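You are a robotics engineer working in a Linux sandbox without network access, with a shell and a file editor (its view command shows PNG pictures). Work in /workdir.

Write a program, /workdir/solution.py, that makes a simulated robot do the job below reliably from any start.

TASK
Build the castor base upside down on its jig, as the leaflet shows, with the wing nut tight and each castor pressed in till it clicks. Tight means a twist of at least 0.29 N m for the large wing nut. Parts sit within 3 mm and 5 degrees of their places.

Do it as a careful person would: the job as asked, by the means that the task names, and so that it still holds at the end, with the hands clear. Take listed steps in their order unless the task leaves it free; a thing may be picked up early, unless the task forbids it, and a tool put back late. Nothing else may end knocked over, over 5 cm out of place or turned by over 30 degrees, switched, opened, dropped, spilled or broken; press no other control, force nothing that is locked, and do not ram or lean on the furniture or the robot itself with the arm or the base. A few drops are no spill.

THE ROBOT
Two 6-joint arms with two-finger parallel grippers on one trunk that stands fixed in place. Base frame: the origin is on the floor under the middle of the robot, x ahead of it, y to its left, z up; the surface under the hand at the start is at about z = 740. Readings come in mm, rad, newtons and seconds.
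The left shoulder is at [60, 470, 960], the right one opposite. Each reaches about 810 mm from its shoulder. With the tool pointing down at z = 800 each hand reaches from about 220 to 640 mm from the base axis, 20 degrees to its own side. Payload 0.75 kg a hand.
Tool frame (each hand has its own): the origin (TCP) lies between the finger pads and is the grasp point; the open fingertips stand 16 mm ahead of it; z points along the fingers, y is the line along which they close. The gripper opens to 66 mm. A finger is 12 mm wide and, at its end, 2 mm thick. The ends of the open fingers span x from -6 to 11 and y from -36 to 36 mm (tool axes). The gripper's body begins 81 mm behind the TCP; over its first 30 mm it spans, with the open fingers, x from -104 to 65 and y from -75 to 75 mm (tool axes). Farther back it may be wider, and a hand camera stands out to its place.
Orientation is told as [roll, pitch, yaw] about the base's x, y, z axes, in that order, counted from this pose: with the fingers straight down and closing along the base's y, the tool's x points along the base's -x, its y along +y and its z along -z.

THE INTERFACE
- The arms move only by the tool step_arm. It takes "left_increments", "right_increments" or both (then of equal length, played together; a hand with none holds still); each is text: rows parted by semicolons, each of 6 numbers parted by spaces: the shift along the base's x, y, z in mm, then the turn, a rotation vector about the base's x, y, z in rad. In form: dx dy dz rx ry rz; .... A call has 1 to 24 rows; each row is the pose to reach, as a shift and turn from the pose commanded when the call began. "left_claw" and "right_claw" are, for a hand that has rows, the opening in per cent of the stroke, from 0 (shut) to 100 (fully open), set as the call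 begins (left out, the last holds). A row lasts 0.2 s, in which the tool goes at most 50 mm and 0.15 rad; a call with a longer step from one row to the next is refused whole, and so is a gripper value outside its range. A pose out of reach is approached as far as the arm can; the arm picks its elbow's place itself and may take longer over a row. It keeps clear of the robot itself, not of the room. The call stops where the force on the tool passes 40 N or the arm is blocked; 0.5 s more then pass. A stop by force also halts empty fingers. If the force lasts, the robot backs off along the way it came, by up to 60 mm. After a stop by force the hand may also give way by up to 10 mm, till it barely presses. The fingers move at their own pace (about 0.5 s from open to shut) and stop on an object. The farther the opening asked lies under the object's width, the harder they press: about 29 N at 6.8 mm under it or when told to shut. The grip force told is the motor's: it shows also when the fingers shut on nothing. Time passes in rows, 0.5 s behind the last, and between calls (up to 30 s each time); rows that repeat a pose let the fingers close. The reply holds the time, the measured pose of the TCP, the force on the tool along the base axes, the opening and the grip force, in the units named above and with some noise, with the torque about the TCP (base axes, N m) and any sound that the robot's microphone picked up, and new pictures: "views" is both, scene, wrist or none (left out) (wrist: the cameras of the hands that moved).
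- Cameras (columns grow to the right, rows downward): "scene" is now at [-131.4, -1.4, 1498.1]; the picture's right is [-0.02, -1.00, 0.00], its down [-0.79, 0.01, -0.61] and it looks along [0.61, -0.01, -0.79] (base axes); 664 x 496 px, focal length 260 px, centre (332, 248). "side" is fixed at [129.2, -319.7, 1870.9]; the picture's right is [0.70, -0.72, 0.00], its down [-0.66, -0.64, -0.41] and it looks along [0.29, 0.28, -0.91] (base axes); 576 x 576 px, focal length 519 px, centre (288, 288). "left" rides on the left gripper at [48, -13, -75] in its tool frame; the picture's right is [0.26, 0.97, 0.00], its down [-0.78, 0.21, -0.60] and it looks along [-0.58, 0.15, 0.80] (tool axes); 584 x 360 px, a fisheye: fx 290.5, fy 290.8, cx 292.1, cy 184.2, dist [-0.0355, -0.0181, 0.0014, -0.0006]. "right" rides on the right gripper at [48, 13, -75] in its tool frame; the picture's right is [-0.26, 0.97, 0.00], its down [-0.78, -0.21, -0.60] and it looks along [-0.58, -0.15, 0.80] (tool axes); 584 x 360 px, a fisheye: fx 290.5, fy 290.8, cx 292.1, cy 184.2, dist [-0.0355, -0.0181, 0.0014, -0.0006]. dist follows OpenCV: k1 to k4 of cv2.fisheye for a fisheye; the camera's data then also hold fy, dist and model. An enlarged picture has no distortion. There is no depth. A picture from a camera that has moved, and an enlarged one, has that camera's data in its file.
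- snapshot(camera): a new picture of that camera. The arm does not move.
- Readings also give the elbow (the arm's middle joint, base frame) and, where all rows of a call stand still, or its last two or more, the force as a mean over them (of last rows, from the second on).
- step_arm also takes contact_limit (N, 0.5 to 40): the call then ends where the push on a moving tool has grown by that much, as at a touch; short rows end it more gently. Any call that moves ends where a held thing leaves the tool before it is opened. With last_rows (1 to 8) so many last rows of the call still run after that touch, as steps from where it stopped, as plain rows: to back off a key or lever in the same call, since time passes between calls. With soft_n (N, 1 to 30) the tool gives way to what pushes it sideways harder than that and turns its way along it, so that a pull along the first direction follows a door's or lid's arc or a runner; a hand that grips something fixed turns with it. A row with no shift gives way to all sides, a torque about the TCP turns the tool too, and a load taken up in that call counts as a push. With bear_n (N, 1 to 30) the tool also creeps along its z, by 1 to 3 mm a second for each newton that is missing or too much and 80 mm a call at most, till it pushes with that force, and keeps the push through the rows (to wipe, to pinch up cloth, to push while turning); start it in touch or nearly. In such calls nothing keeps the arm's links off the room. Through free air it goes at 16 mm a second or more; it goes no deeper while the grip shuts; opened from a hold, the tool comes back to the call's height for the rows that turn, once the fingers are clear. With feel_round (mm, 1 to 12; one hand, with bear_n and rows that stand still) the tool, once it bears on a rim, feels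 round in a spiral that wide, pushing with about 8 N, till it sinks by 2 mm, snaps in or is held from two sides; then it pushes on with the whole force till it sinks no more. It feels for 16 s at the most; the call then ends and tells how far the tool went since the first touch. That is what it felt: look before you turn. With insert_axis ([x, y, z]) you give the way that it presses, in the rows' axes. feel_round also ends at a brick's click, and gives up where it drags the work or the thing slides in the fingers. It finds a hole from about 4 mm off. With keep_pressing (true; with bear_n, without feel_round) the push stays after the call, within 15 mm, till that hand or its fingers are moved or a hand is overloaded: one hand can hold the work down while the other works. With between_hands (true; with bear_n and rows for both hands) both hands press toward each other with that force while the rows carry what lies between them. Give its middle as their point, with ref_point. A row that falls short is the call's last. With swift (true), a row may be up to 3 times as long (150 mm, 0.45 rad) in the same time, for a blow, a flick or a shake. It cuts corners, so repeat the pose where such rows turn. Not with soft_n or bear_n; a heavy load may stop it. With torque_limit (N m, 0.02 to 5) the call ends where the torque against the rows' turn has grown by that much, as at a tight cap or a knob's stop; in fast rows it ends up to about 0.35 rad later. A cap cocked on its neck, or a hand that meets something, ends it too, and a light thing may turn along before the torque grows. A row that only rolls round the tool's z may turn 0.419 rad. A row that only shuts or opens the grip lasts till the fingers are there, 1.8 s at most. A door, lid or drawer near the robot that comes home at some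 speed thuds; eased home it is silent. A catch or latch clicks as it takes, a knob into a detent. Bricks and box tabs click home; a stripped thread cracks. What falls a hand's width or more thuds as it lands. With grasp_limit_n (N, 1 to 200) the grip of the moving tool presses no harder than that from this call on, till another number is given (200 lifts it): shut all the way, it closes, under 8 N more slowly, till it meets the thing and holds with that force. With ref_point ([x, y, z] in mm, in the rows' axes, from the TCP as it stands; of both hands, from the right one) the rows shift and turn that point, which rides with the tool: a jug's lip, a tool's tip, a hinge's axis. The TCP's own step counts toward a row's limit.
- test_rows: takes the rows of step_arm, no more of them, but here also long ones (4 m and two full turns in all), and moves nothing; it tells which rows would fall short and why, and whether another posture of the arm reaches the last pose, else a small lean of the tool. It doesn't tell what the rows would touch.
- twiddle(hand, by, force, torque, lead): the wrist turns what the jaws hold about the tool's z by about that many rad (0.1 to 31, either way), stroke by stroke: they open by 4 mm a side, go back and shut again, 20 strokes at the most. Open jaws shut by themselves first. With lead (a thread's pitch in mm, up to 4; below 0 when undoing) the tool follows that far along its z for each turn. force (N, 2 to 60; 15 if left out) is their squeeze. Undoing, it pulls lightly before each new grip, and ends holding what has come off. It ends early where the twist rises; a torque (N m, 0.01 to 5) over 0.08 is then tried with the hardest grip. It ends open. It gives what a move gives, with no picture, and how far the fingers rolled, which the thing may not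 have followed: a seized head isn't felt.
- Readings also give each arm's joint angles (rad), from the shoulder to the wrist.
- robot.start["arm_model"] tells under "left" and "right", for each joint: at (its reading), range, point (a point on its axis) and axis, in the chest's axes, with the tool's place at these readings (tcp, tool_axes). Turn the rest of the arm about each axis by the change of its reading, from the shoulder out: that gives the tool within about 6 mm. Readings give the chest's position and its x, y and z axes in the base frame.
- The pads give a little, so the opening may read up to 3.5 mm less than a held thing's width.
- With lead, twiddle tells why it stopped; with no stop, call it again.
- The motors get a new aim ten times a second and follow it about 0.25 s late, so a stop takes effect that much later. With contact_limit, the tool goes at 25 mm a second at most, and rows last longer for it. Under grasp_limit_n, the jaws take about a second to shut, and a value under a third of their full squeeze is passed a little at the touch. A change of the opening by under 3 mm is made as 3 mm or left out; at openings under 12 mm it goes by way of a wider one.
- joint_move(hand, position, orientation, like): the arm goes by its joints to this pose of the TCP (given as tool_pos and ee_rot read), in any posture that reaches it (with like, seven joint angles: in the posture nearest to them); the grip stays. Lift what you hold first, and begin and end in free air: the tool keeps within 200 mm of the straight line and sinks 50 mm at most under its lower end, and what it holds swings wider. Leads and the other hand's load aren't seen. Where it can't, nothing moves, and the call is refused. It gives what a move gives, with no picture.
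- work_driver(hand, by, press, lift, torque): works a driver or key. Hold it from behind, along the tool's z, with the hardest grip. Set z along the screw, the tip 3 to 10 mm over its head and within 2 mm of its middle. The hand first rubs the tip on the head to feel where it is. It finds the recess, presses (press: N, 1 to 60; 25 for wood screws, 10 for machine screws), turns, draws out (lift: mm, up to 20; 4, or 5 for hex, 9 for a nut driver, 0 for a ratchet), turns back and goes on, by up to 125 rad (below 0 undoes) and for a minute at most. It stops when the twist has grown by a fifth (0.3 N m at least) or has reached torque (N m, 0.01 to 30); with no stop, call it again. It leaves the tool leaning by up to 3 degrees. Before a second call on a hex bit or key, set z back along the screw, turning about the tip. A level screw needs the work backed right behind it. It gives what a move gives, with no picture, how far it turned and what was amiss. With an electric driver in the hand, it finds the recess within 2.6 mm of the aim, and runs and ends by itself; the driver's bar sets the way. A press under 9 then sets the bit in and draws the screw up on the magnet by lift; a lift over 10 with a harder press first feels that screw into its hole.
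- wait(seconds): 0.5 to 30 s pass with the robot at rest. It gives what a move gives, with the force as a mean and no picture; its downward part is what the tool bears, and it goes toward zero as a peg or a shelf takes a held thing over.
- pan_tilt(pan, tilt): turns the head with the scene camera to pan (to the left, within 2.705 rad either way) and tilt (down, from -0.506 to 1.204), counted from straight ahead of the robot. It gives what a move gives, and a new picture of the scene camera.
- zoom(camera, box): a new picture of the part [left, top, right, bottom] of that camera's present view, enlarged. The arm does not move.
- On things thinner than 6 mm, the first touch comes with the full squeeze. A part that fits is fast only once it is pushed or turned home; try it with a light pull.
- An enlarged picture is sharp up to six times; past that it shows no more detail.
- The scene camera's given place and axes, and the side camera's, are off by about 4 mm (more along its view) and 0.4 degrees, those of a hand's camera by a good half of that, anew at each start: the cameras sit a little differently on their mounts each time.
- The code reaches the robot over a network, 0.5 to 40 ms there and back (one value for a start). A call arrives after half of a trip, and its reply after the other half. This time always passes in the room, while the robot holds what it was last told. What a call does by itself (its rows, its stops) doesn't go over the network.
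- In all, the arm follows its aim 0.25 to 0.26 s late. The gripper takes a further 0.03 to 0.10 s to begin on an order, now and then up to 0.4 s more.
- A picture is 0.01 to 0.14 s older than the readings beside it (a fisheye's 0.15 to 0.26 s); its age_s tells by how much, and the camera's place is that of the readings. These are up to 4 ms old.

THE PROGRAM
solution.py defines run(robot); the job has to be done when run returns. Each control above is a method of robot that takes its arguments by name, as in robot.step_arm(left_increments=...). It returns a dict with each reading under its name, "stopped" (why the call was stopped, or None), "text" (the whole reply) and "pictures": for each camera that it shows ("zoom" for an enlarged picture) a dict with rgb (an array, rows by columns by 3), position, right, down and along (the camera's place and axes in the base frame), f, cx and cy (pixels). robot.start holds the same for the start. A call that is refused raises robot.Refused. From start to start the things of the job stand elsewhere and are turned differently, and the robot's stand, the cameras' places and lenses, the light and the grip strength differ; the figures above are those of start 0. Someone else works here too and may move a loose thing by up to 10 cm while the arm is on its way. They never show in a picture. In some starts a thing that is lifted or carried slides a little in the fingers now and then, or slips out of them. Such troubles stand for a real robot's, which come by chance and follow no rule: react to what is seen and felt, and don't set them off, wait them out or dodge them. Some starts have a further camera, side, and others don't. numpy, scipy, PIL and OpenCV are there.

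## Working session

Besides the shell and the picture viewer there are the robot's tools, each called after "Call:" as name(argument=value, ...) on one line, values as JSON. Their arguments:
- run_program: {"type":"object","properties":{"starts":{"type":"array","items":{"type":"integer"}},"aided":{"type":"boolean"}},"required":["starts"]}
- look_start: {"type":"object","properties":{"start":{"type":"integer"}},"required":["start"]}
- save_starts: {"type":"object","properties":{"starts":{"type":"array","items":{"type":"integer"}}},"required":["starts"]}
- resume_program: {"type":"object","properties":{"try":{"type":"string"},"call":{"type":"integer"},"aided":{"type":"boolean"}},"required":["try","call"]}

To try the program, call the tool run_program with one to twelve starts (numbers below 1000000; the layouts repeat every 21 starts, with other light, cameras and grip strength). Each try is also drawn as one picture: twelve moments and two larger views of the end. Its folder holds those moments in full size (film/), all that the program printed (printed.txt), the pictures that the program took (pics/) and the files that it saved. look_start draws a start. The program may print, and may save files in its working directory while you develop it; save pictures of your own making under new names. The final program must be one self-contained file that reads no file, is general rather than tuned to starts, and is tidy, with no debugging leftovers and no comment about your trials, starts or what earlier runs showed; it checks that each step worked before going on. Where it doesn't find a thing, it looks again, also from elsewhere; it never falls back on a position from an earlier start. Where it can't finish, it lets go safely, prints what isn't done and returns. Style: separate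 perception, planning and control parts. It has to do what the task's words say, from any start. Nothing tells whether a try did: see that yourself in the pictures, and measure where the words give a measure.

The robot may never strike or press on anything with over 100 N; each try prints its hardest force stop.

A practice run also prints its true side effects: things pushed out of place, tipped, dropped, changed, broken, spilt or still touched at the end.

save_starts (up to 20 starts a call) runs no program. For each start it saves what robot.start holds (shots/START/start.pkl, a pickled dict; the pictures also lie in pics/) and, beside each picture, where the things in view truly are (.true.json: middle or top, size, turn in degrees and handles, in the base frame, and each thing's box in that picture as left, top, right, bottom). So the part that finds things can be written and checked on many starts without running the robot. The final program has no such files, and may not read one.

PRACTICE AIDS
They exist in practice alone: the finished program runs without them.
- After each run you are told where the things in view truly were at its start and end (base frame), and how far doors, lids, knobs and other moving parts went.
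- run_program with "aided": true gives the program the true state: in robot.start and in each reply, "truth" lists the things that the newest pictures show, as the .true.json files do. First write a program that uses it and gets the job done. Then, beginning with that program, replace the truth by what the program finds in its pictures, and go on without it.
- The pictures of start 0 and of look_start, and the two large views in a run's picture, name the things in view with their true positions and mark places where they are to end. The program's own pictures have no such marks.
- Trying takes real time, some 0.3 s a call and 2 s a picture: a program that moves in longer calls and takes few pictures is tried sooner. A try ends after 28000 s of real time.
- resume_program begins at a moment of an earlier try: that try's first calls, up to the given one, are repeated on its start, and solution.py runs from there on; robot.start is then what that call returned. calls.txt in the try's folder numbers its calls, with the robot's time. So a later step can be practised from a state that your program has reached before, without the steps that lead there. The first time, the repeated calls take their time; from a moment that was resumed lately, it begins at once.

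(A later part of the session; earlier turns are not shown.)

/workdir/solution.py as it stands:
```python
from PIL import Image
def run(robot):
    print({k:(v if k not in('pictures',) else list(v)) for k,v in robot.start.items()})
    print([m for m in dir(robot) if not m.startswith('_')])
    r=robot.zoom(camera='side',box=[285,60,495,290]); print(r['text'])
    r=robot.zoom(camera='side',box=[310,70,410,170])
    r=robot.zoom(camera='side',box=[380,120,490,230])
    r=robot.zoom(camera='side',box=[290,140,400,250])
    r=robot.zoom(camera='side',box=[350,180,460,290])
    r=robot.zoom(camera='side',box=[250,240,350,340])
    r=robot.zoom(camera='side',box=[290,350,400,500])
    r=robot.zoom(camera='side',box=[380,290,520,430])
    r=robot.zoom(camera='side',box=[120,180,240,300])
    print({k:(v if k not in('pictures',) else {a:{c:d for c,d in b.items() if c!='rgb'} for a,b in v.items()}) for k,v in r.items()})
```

```bash
cd /workdir; mkdir -p viz; python3 - <<'E'
import pickle,json,numpy as np
from PIL import Image
ims=[]
for s in range(20):
    d=pickle.load(open(f'shots/{s}/start.pkl','rb'))
    p=d['pictures'].get('side')
    print(s, None if p is None else (p['position'],p['f']))
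    ims.append(p['rgb'] if p is not None else np.zeros((576,576,3),np.uint8))
for k in range(0,20,6):
    a=ims[k:k+6]
    while len(a)<6:a.append(np.zeros((576,576,3),np.uint8))
    Image.fromarray(np.vstack([np.hstack(a[:3]),np.hstack(a[3:])])).save(f'viz/side{k}.png')
E
```

```text
0 (array([ 129.2, -319.7, 1870.9]), 518.9)
1 (array([ 216.1, -119. , 1972.4]), 482.4)
2 (array([ 739. ,  -16.9, 2260.3]), 674.9)
3 (array([ 271.7,  -54.3, 1918.9]), 540.2)
4 (array([  -41.7, -1125.6,  1670.1]), 688.1)
5 (array([ 292.1, -197.9, 1913.7]), 518.6)
6 (array([ 198.8, -373.5, 1866.5]), 531.7)
7 (array([ 220.1,  270.6, 1931.1]), 546.8)
8 (array([ 286.7, -683.7, 1725.8]), 535.7)
9 (array([-232.4, -795.3, 1905.7]), 624.8)
10 (array([-113.4, -782.3, 1989.1]), 605.1)
11 (array([  80.2, -479.2, 2219. ]), 705.7)
12 (array([ 488.4, -273.8, 1948.4]), 519.9)
13 (array([ 296.3, -362. , 1905.4]), 446.9)
14 (array([ 227.8, -402.9, 1931.6]), 487.5)
15 (array([ -35.8,  170.8, 2291.9]), 709.7)
16 (array([ 630. ,   27.8, 1949.9]), 489.8)
17 (array([ 190.5, -371.2, 1948.7]), 477.8)
18 (array([  66.5, -601.4, 1704.6]), 477.5)
19 (array([ 131.9, -899. , 1475.1]), 662.4)
```

View /workdir/viz/side0.png

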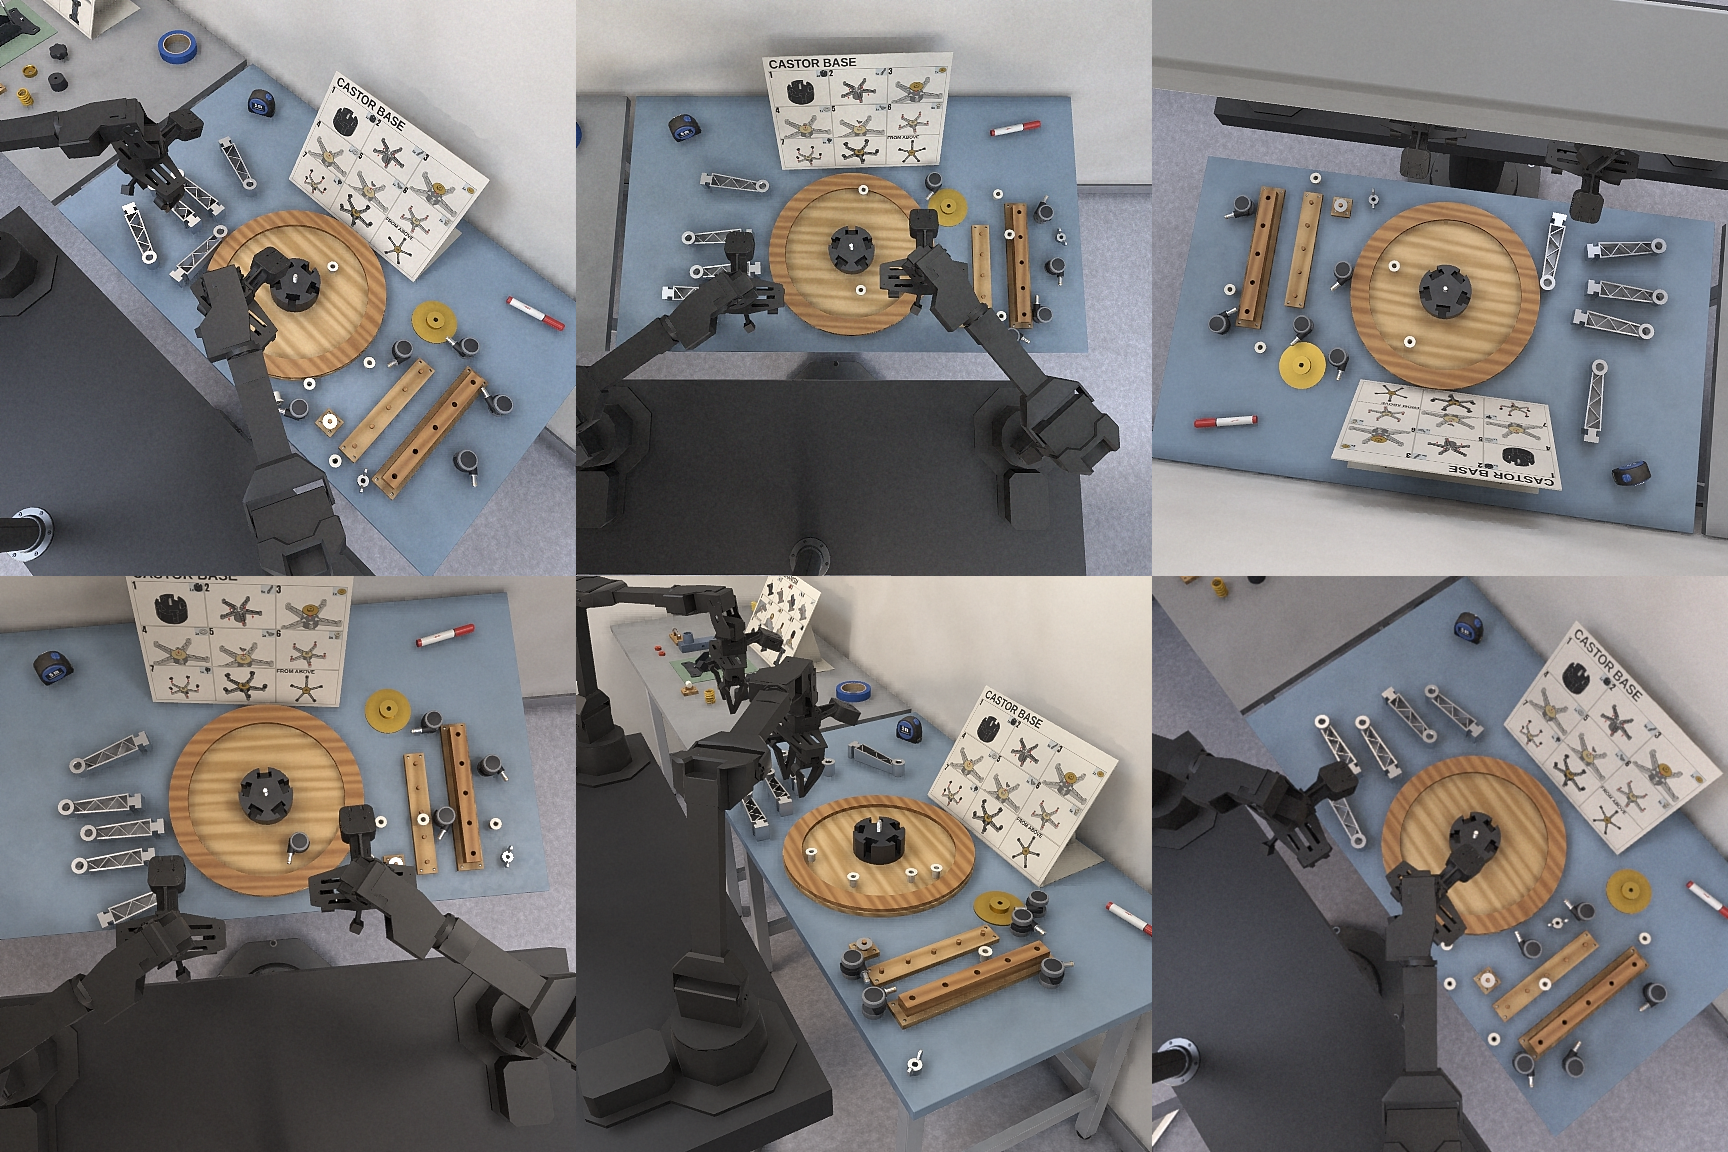

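View /workdir/viz/side6.png

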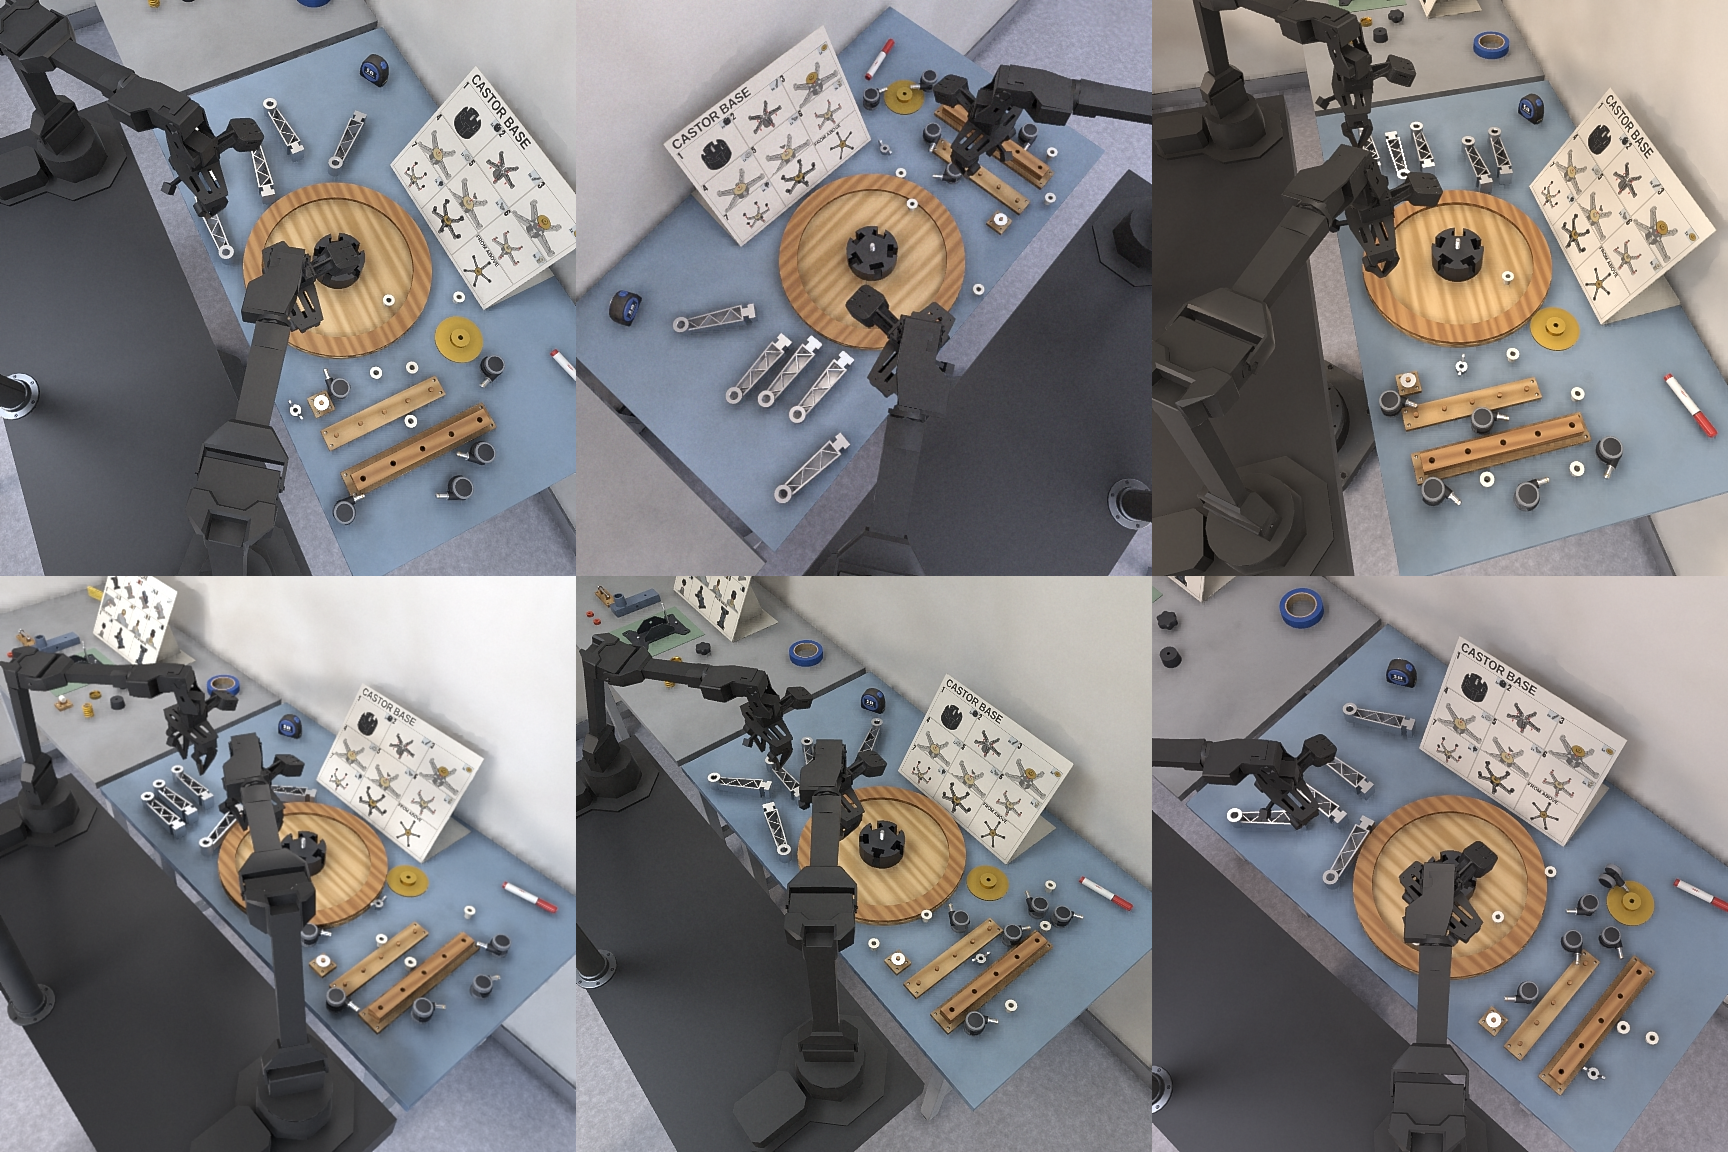

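View /workdir/viz/side12.png

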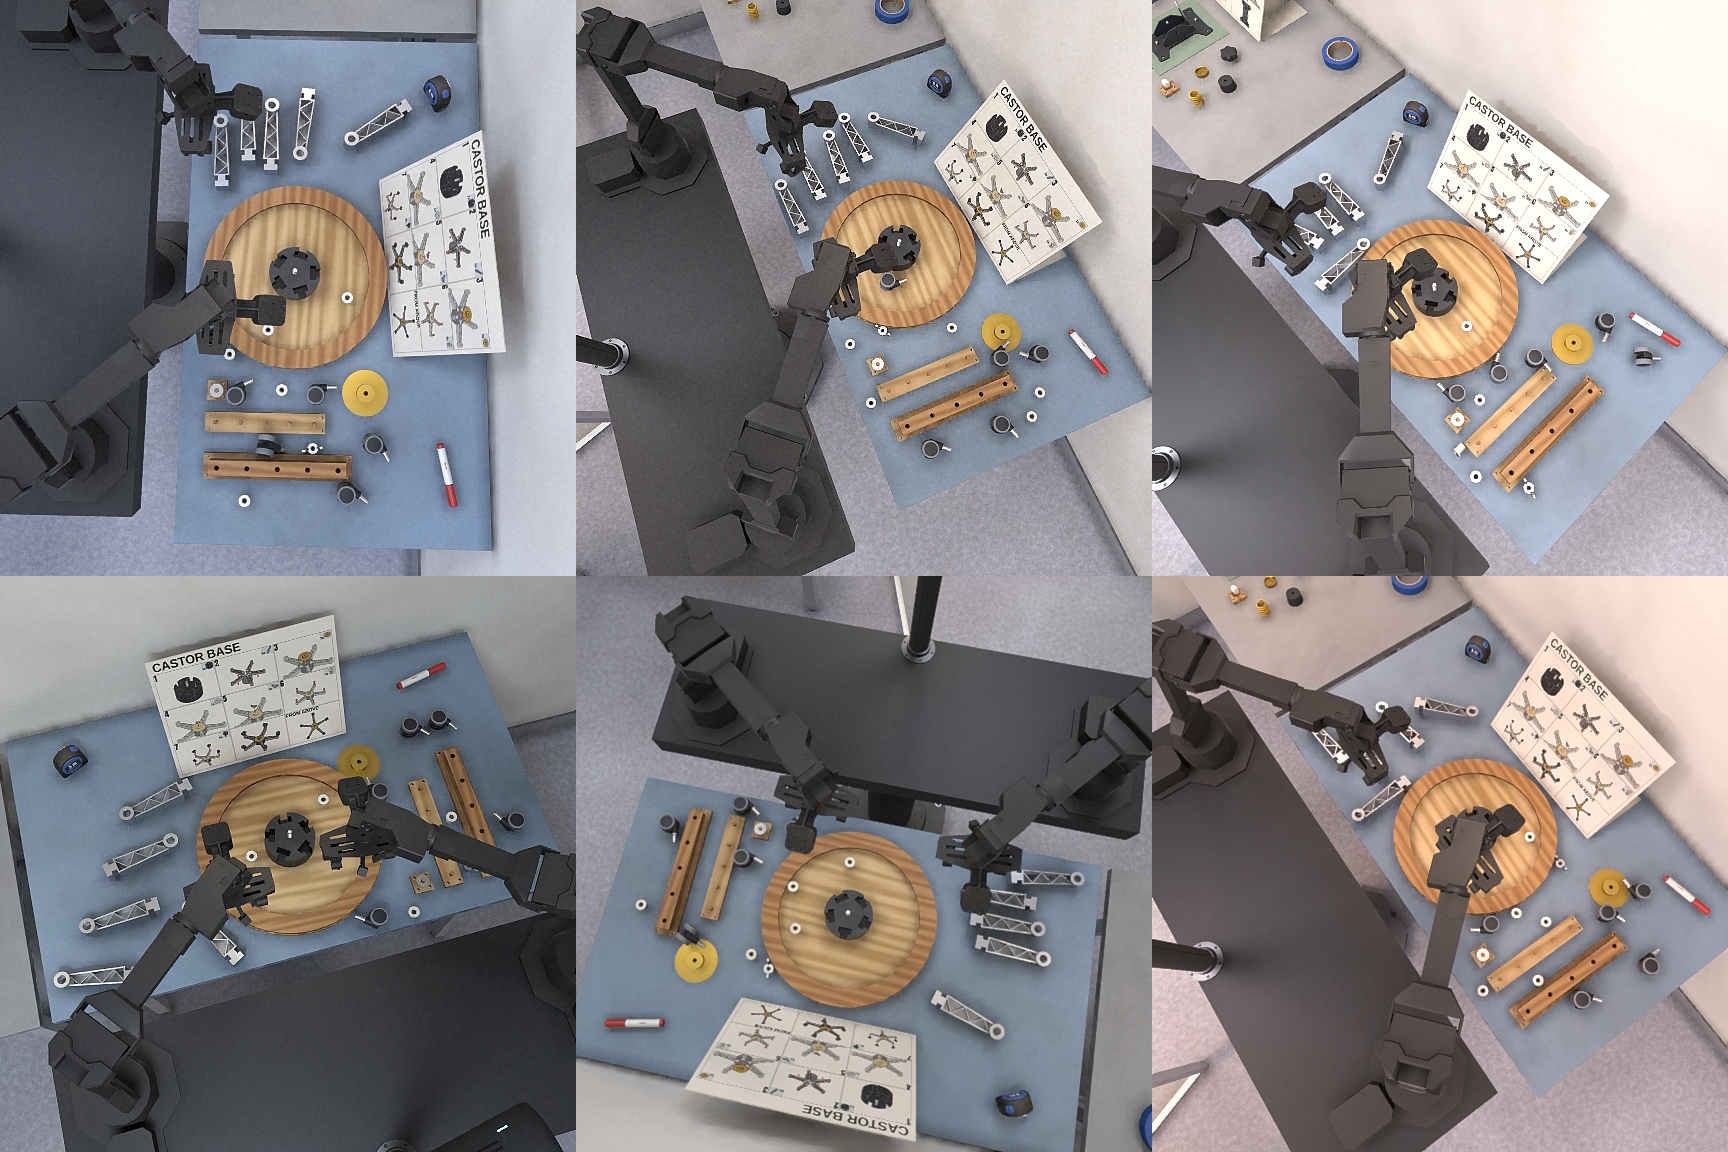

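```bash
cd /workdir
python3 - <<'E'
import pickle,numpy as np
from scipy.spatial.transform import Rotation as R
np.set_printoptions(precision=3,suppress=True,linewidth=150)
for s in (0,1,2):
  d=pickle.load(open(f'/workdir/shots/{s}/start.pkl','rb'))
  for h in('left','right'):
    m=d['arm_model'][h]
    P=np.array(m['point']);A=np.array(m['axis']);at=np.array(m['at'])
    tcp=np.array(m['tcp']);ax=np.array(m['tool_axes']).T
    # go to zero
    for j in range(7):
        if np.linalg.norm(A[j])<.5: continue
        r=R.from_rotvec(-at[j]*A[j]/np.linalg.norm(A[j])).as_matrix()
        for k in range(j+1,7):
            P[k]=P[j]+r@(P[k]-P[j]);A[k]=r@A[k]
        tcp=P[j]+r@(tcp-P[j]);ax=r@ax
    print(h);print(np.hstack([P,A]));print(tcp);print(ax)
E
```

```text
left
[[ 60.    470.    -48.      0.      0.     -1.   ]
 [ 60.    470.      0.      0.      1.      0.   ]
 [ 60.    470.      0.      0.      0.      0.   ]
 [119.564 470.031 299.96    0.      1.     -0.   ]
 [119.491 469.991 499.921   0.      0.     -1.   ]
 [119.511 470.035 599.975  -0.      1.     -0.   ]
 [119.51  470.021 704.687   0.     -0.     -1.   ]]
[119.43  470.018 799.698]
[[ 1.     0.001 -0.001]
 [-0.001  1.     0.   ]
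 [ 0.001  0.     1.   ]]
right
[[  60.    -470.     -48.       0.       0.       1.   ]
 [  60.    -470.       0.      -0.       1.       0.   ]
 [  60.    -470.       0.       0.       0.       0.   ]
 [ 119.551 -470.026  300.057   -0.       1.      -0.   ]
 [ 119.588 -469.966  500.042   -0.      -0.       1.   ]
 [ 119.608 -469.98   600.058   -0.       1.       0.   ]
 [ 119.622 -469.993  704.771   -0.      -0.       1.   ]]
[ 119.503 -470.043  799.782]
[[ 1.    -0.001 -0.001]
 [ 0.001  1.    -0.   ]
 [ 0.001  0.     1.   ]]
left
[[ 60.    470.    -48.      0.      0.     -1.   ]
 [ 60.    470.      0.      0.      1.      0.   ]
 [ 60.    470.      0.      0.      0.      0.   ]
 [119.527 469.975 299.959   0.      1.      0.   ]
 [119.448 469.967 500.017   0.     -0.     -1.   ]
 [119.508 470.023 599.965  -0.      1.     -0.   ]
 [119.462 469.972 704.684  -0.      0.     -1.   ]]
[119.399 470.036 799.702]
[[ 1.     0.001 -0.001]
 [-0.001  1.    -0.   ]
 [ 0.001  0.     1.   ]]
right
[[  60.    -470.     -48.1      0.       0.       1.   ]
 [  60.    -470.       0.       0.       1.       0.   ]
 [  60.    -470.       0.       0.       0.       0.   ]
 [ 119.617 -470.019  300.048    0.       1.      -0.   ]
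 [ 119.68  -469.984  500.053    0.       0.       1.   ]
 [ 119.71  -470.004  600.023    0.       1.      -0.   ]
 [ 119.745 -470.008  704.733    0.      -0.       1.   ]]
[ 119.692 -469.993  799.742]
[[ 1.    -0.001 -0.001]
 [ 0.001  1.    -0.   ]
 [ 0.001  0.     1.   ]]
left
[[ 60.    470.    -48.      0.      0.     -1.   ]
 [ 60.    470.      0.      0.      1.      0.   ]
 [ 60.    470.      0.      0.      0.      0.   ]
 [119.556 470.014 299.996   0.      1.     -0.   ]
 [119.603 469.955 499.991  -0.     -0.     -1.   ]
 [119.526 470.066 599.994   0.      1.     -0.   ]
 [119.53  470.057 704.807   0.     -0.     -1.   ]]
[119.452 470.063 799.817]
[[ 1.     0.001 -0.001]
 [-0.001  1.     0.   ]
 [ 0.001 -0.     1.   ]]
right
[[  60.    -470.     -48.1      0.       0.       1.   ]
 [  60.    -470.       0.      -0.       1.       0.   ]
 [  60.    -470.       0.       0.       0.       0.   ]
 [ 119.54  -469.986  300.033   -0.       1.       0.   ]
 [ 119.627 -470.028  500.047    0.      -0.       1.   ]
 [ 119.615 -469.963  600.01    -0.       1.       0.   ]
 [ 119.61  -469.959  704.721   -0.      -0.       1.   ]]
[ 119.482 -469.979  799.73 ]
[[ 1.    -0.001 -0.001]
 [ 0.001  1.    -0.   ]
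 [ 0.001  0.     1.   ]]
```

```bash
cd /workdir; mkdir -p dev; cat > dev/base.py <<'E'
import numpy as np, cv2, time, pickle
from scipy.spatial.transform import Rotation as Rot
np.set_printoptions(precision=3,suppress=True,linewidth=170)
DOWN=np.diag([-1.,1.,-1.])
def rv(v): return Rot.from_rotvec(v).as_matrix()
def lg(R): return Rot.from_matrix(R).as_rotvec()
def rpy2R(e): return Rot.from_euler('xyz',e).as_matrix()@DOWN
def R2rpy(R): return Rot.from_matrix(R@DOWN.T).as_euler('xyz')
def Rz(a): return rv([0,0,a])
def Ry(a): return rv([0,a,0])
def Rx(a): return rv([a,0,0])
SH={'left':np.array([60,470,960.]),'right':np.array([60,-470,960.])}
SG={'left':-1,'right':1}
def fk(h,q):
    q=[q[i] for i in (0,1,3,4,5,6)] if len(q)==7 else q
    s=SG[h]
    R=Rz(s*q[0])@Ry(q[1]); p=SH[h]+R@[59.55,0,300]
    R=R@Ry(q[2]); p=p+R@[0,0,300]
    R=R@Rz(s*q[3])@Ry(q[4])@Rz(s*q[5])
    return p+R@[0,0,199.75],R
def proj(c,P):
    d=np.asarray(P,float)-c['position']
    z=d@c['along']
    return np.stack([c['cx']+c['f']*(d@c['right'])/z,c['cy']+c['f']*(d@c['down'])/z],-1)
class Bot:
    def __init__(s,robot):
        s.r=robot; s.last=robot.start; s.scene=robot.start.get('pictures',{}).get('scene')
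    def pose(s,h): return np.array(s.last[h+'_tool_pos']),rpy2R(s.last[h+'_ee_rot'])
    def rows(s,dp,dr,step=35,rstep=.12,hold=1):
        n=max(1,int(np.ceil(max(np.linalg.norm(dp)/step,np.linalg.norm(dr)/rstep))))
        return [np.r_[dp,dr]*min(1,(i+1)/n) for i in range(n+hold)]
    def send(s,h,rows,**k):
        s.last=s.r.step_arm(**{h+'_increments':';'.join(' '.join('%.4f'%v for v in r) for r in rows)},**k)
        if s.last['stopped']: print('STOP',s.last['stopped'])
        return s.last
    def rel(s,h,dp,dr=(0,0,0),step=35,hold=1,**k):
        return s.send(h,s.rows(np.array(dp,float),np.array(dr,float),step=step,hold=hold),**k)
    def go(s,h,p,R=None,**k):
        p0,R0=s.pose(h)
        return s.rel(h,np.array(p)-p0,lg(R@R0.T) if R is not None else (0,0,0),**k)
    def look(s,pan,tilt):
        r=s.r.pan_tilt(pan=pan,tilt=tilt); s.scene=r['pictures']['scene']; s.last=r
    def zoom(s,P,k):
        u,v=proj(s.scene,P); H,W=s.scene['rgb'].shape[:2]
        return s.r.zoom(camera='scene',box=[u-W/2/k,v-H/2/k,u+W/2/k,v+H/2/k])['pictures']['zoom']
E
cat > dev/e_survey.py <<'E'
def run(robot):
    b=Bot(robot); t=time.time()
    for h,s in(('left',1),('right',-1)):
        b.go(h,[330,s*480,1100],Rz(0)@DOWN)
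        r=b.go(h,[130,s*740,1100],Rz(s*1.3)@DOWN)
        print(b.pose(h),fk(h,r[h+'_joint angles']))
    print(time.time()-t)
    b.look(0,0.85)
    f=b.scene['f']
    b.zoom([480,-70,750],460/f)
    b.zoom([510,-70,790],1500/f)
    b.zoom([510,-70,770],1100/f)
    b.zoom([380,300,760],1200/f)
    b.zoom([620,300,760],1300/f)
    b.zoom([360,-420,760],1200/f)
    b.zoom([630,-420,760],1350/f)
    print(time.time()-t)
    print(b.last['text'])
E
cat dev/base.py dev/e_survey.py > solution.py
```

```text
(no output)
```

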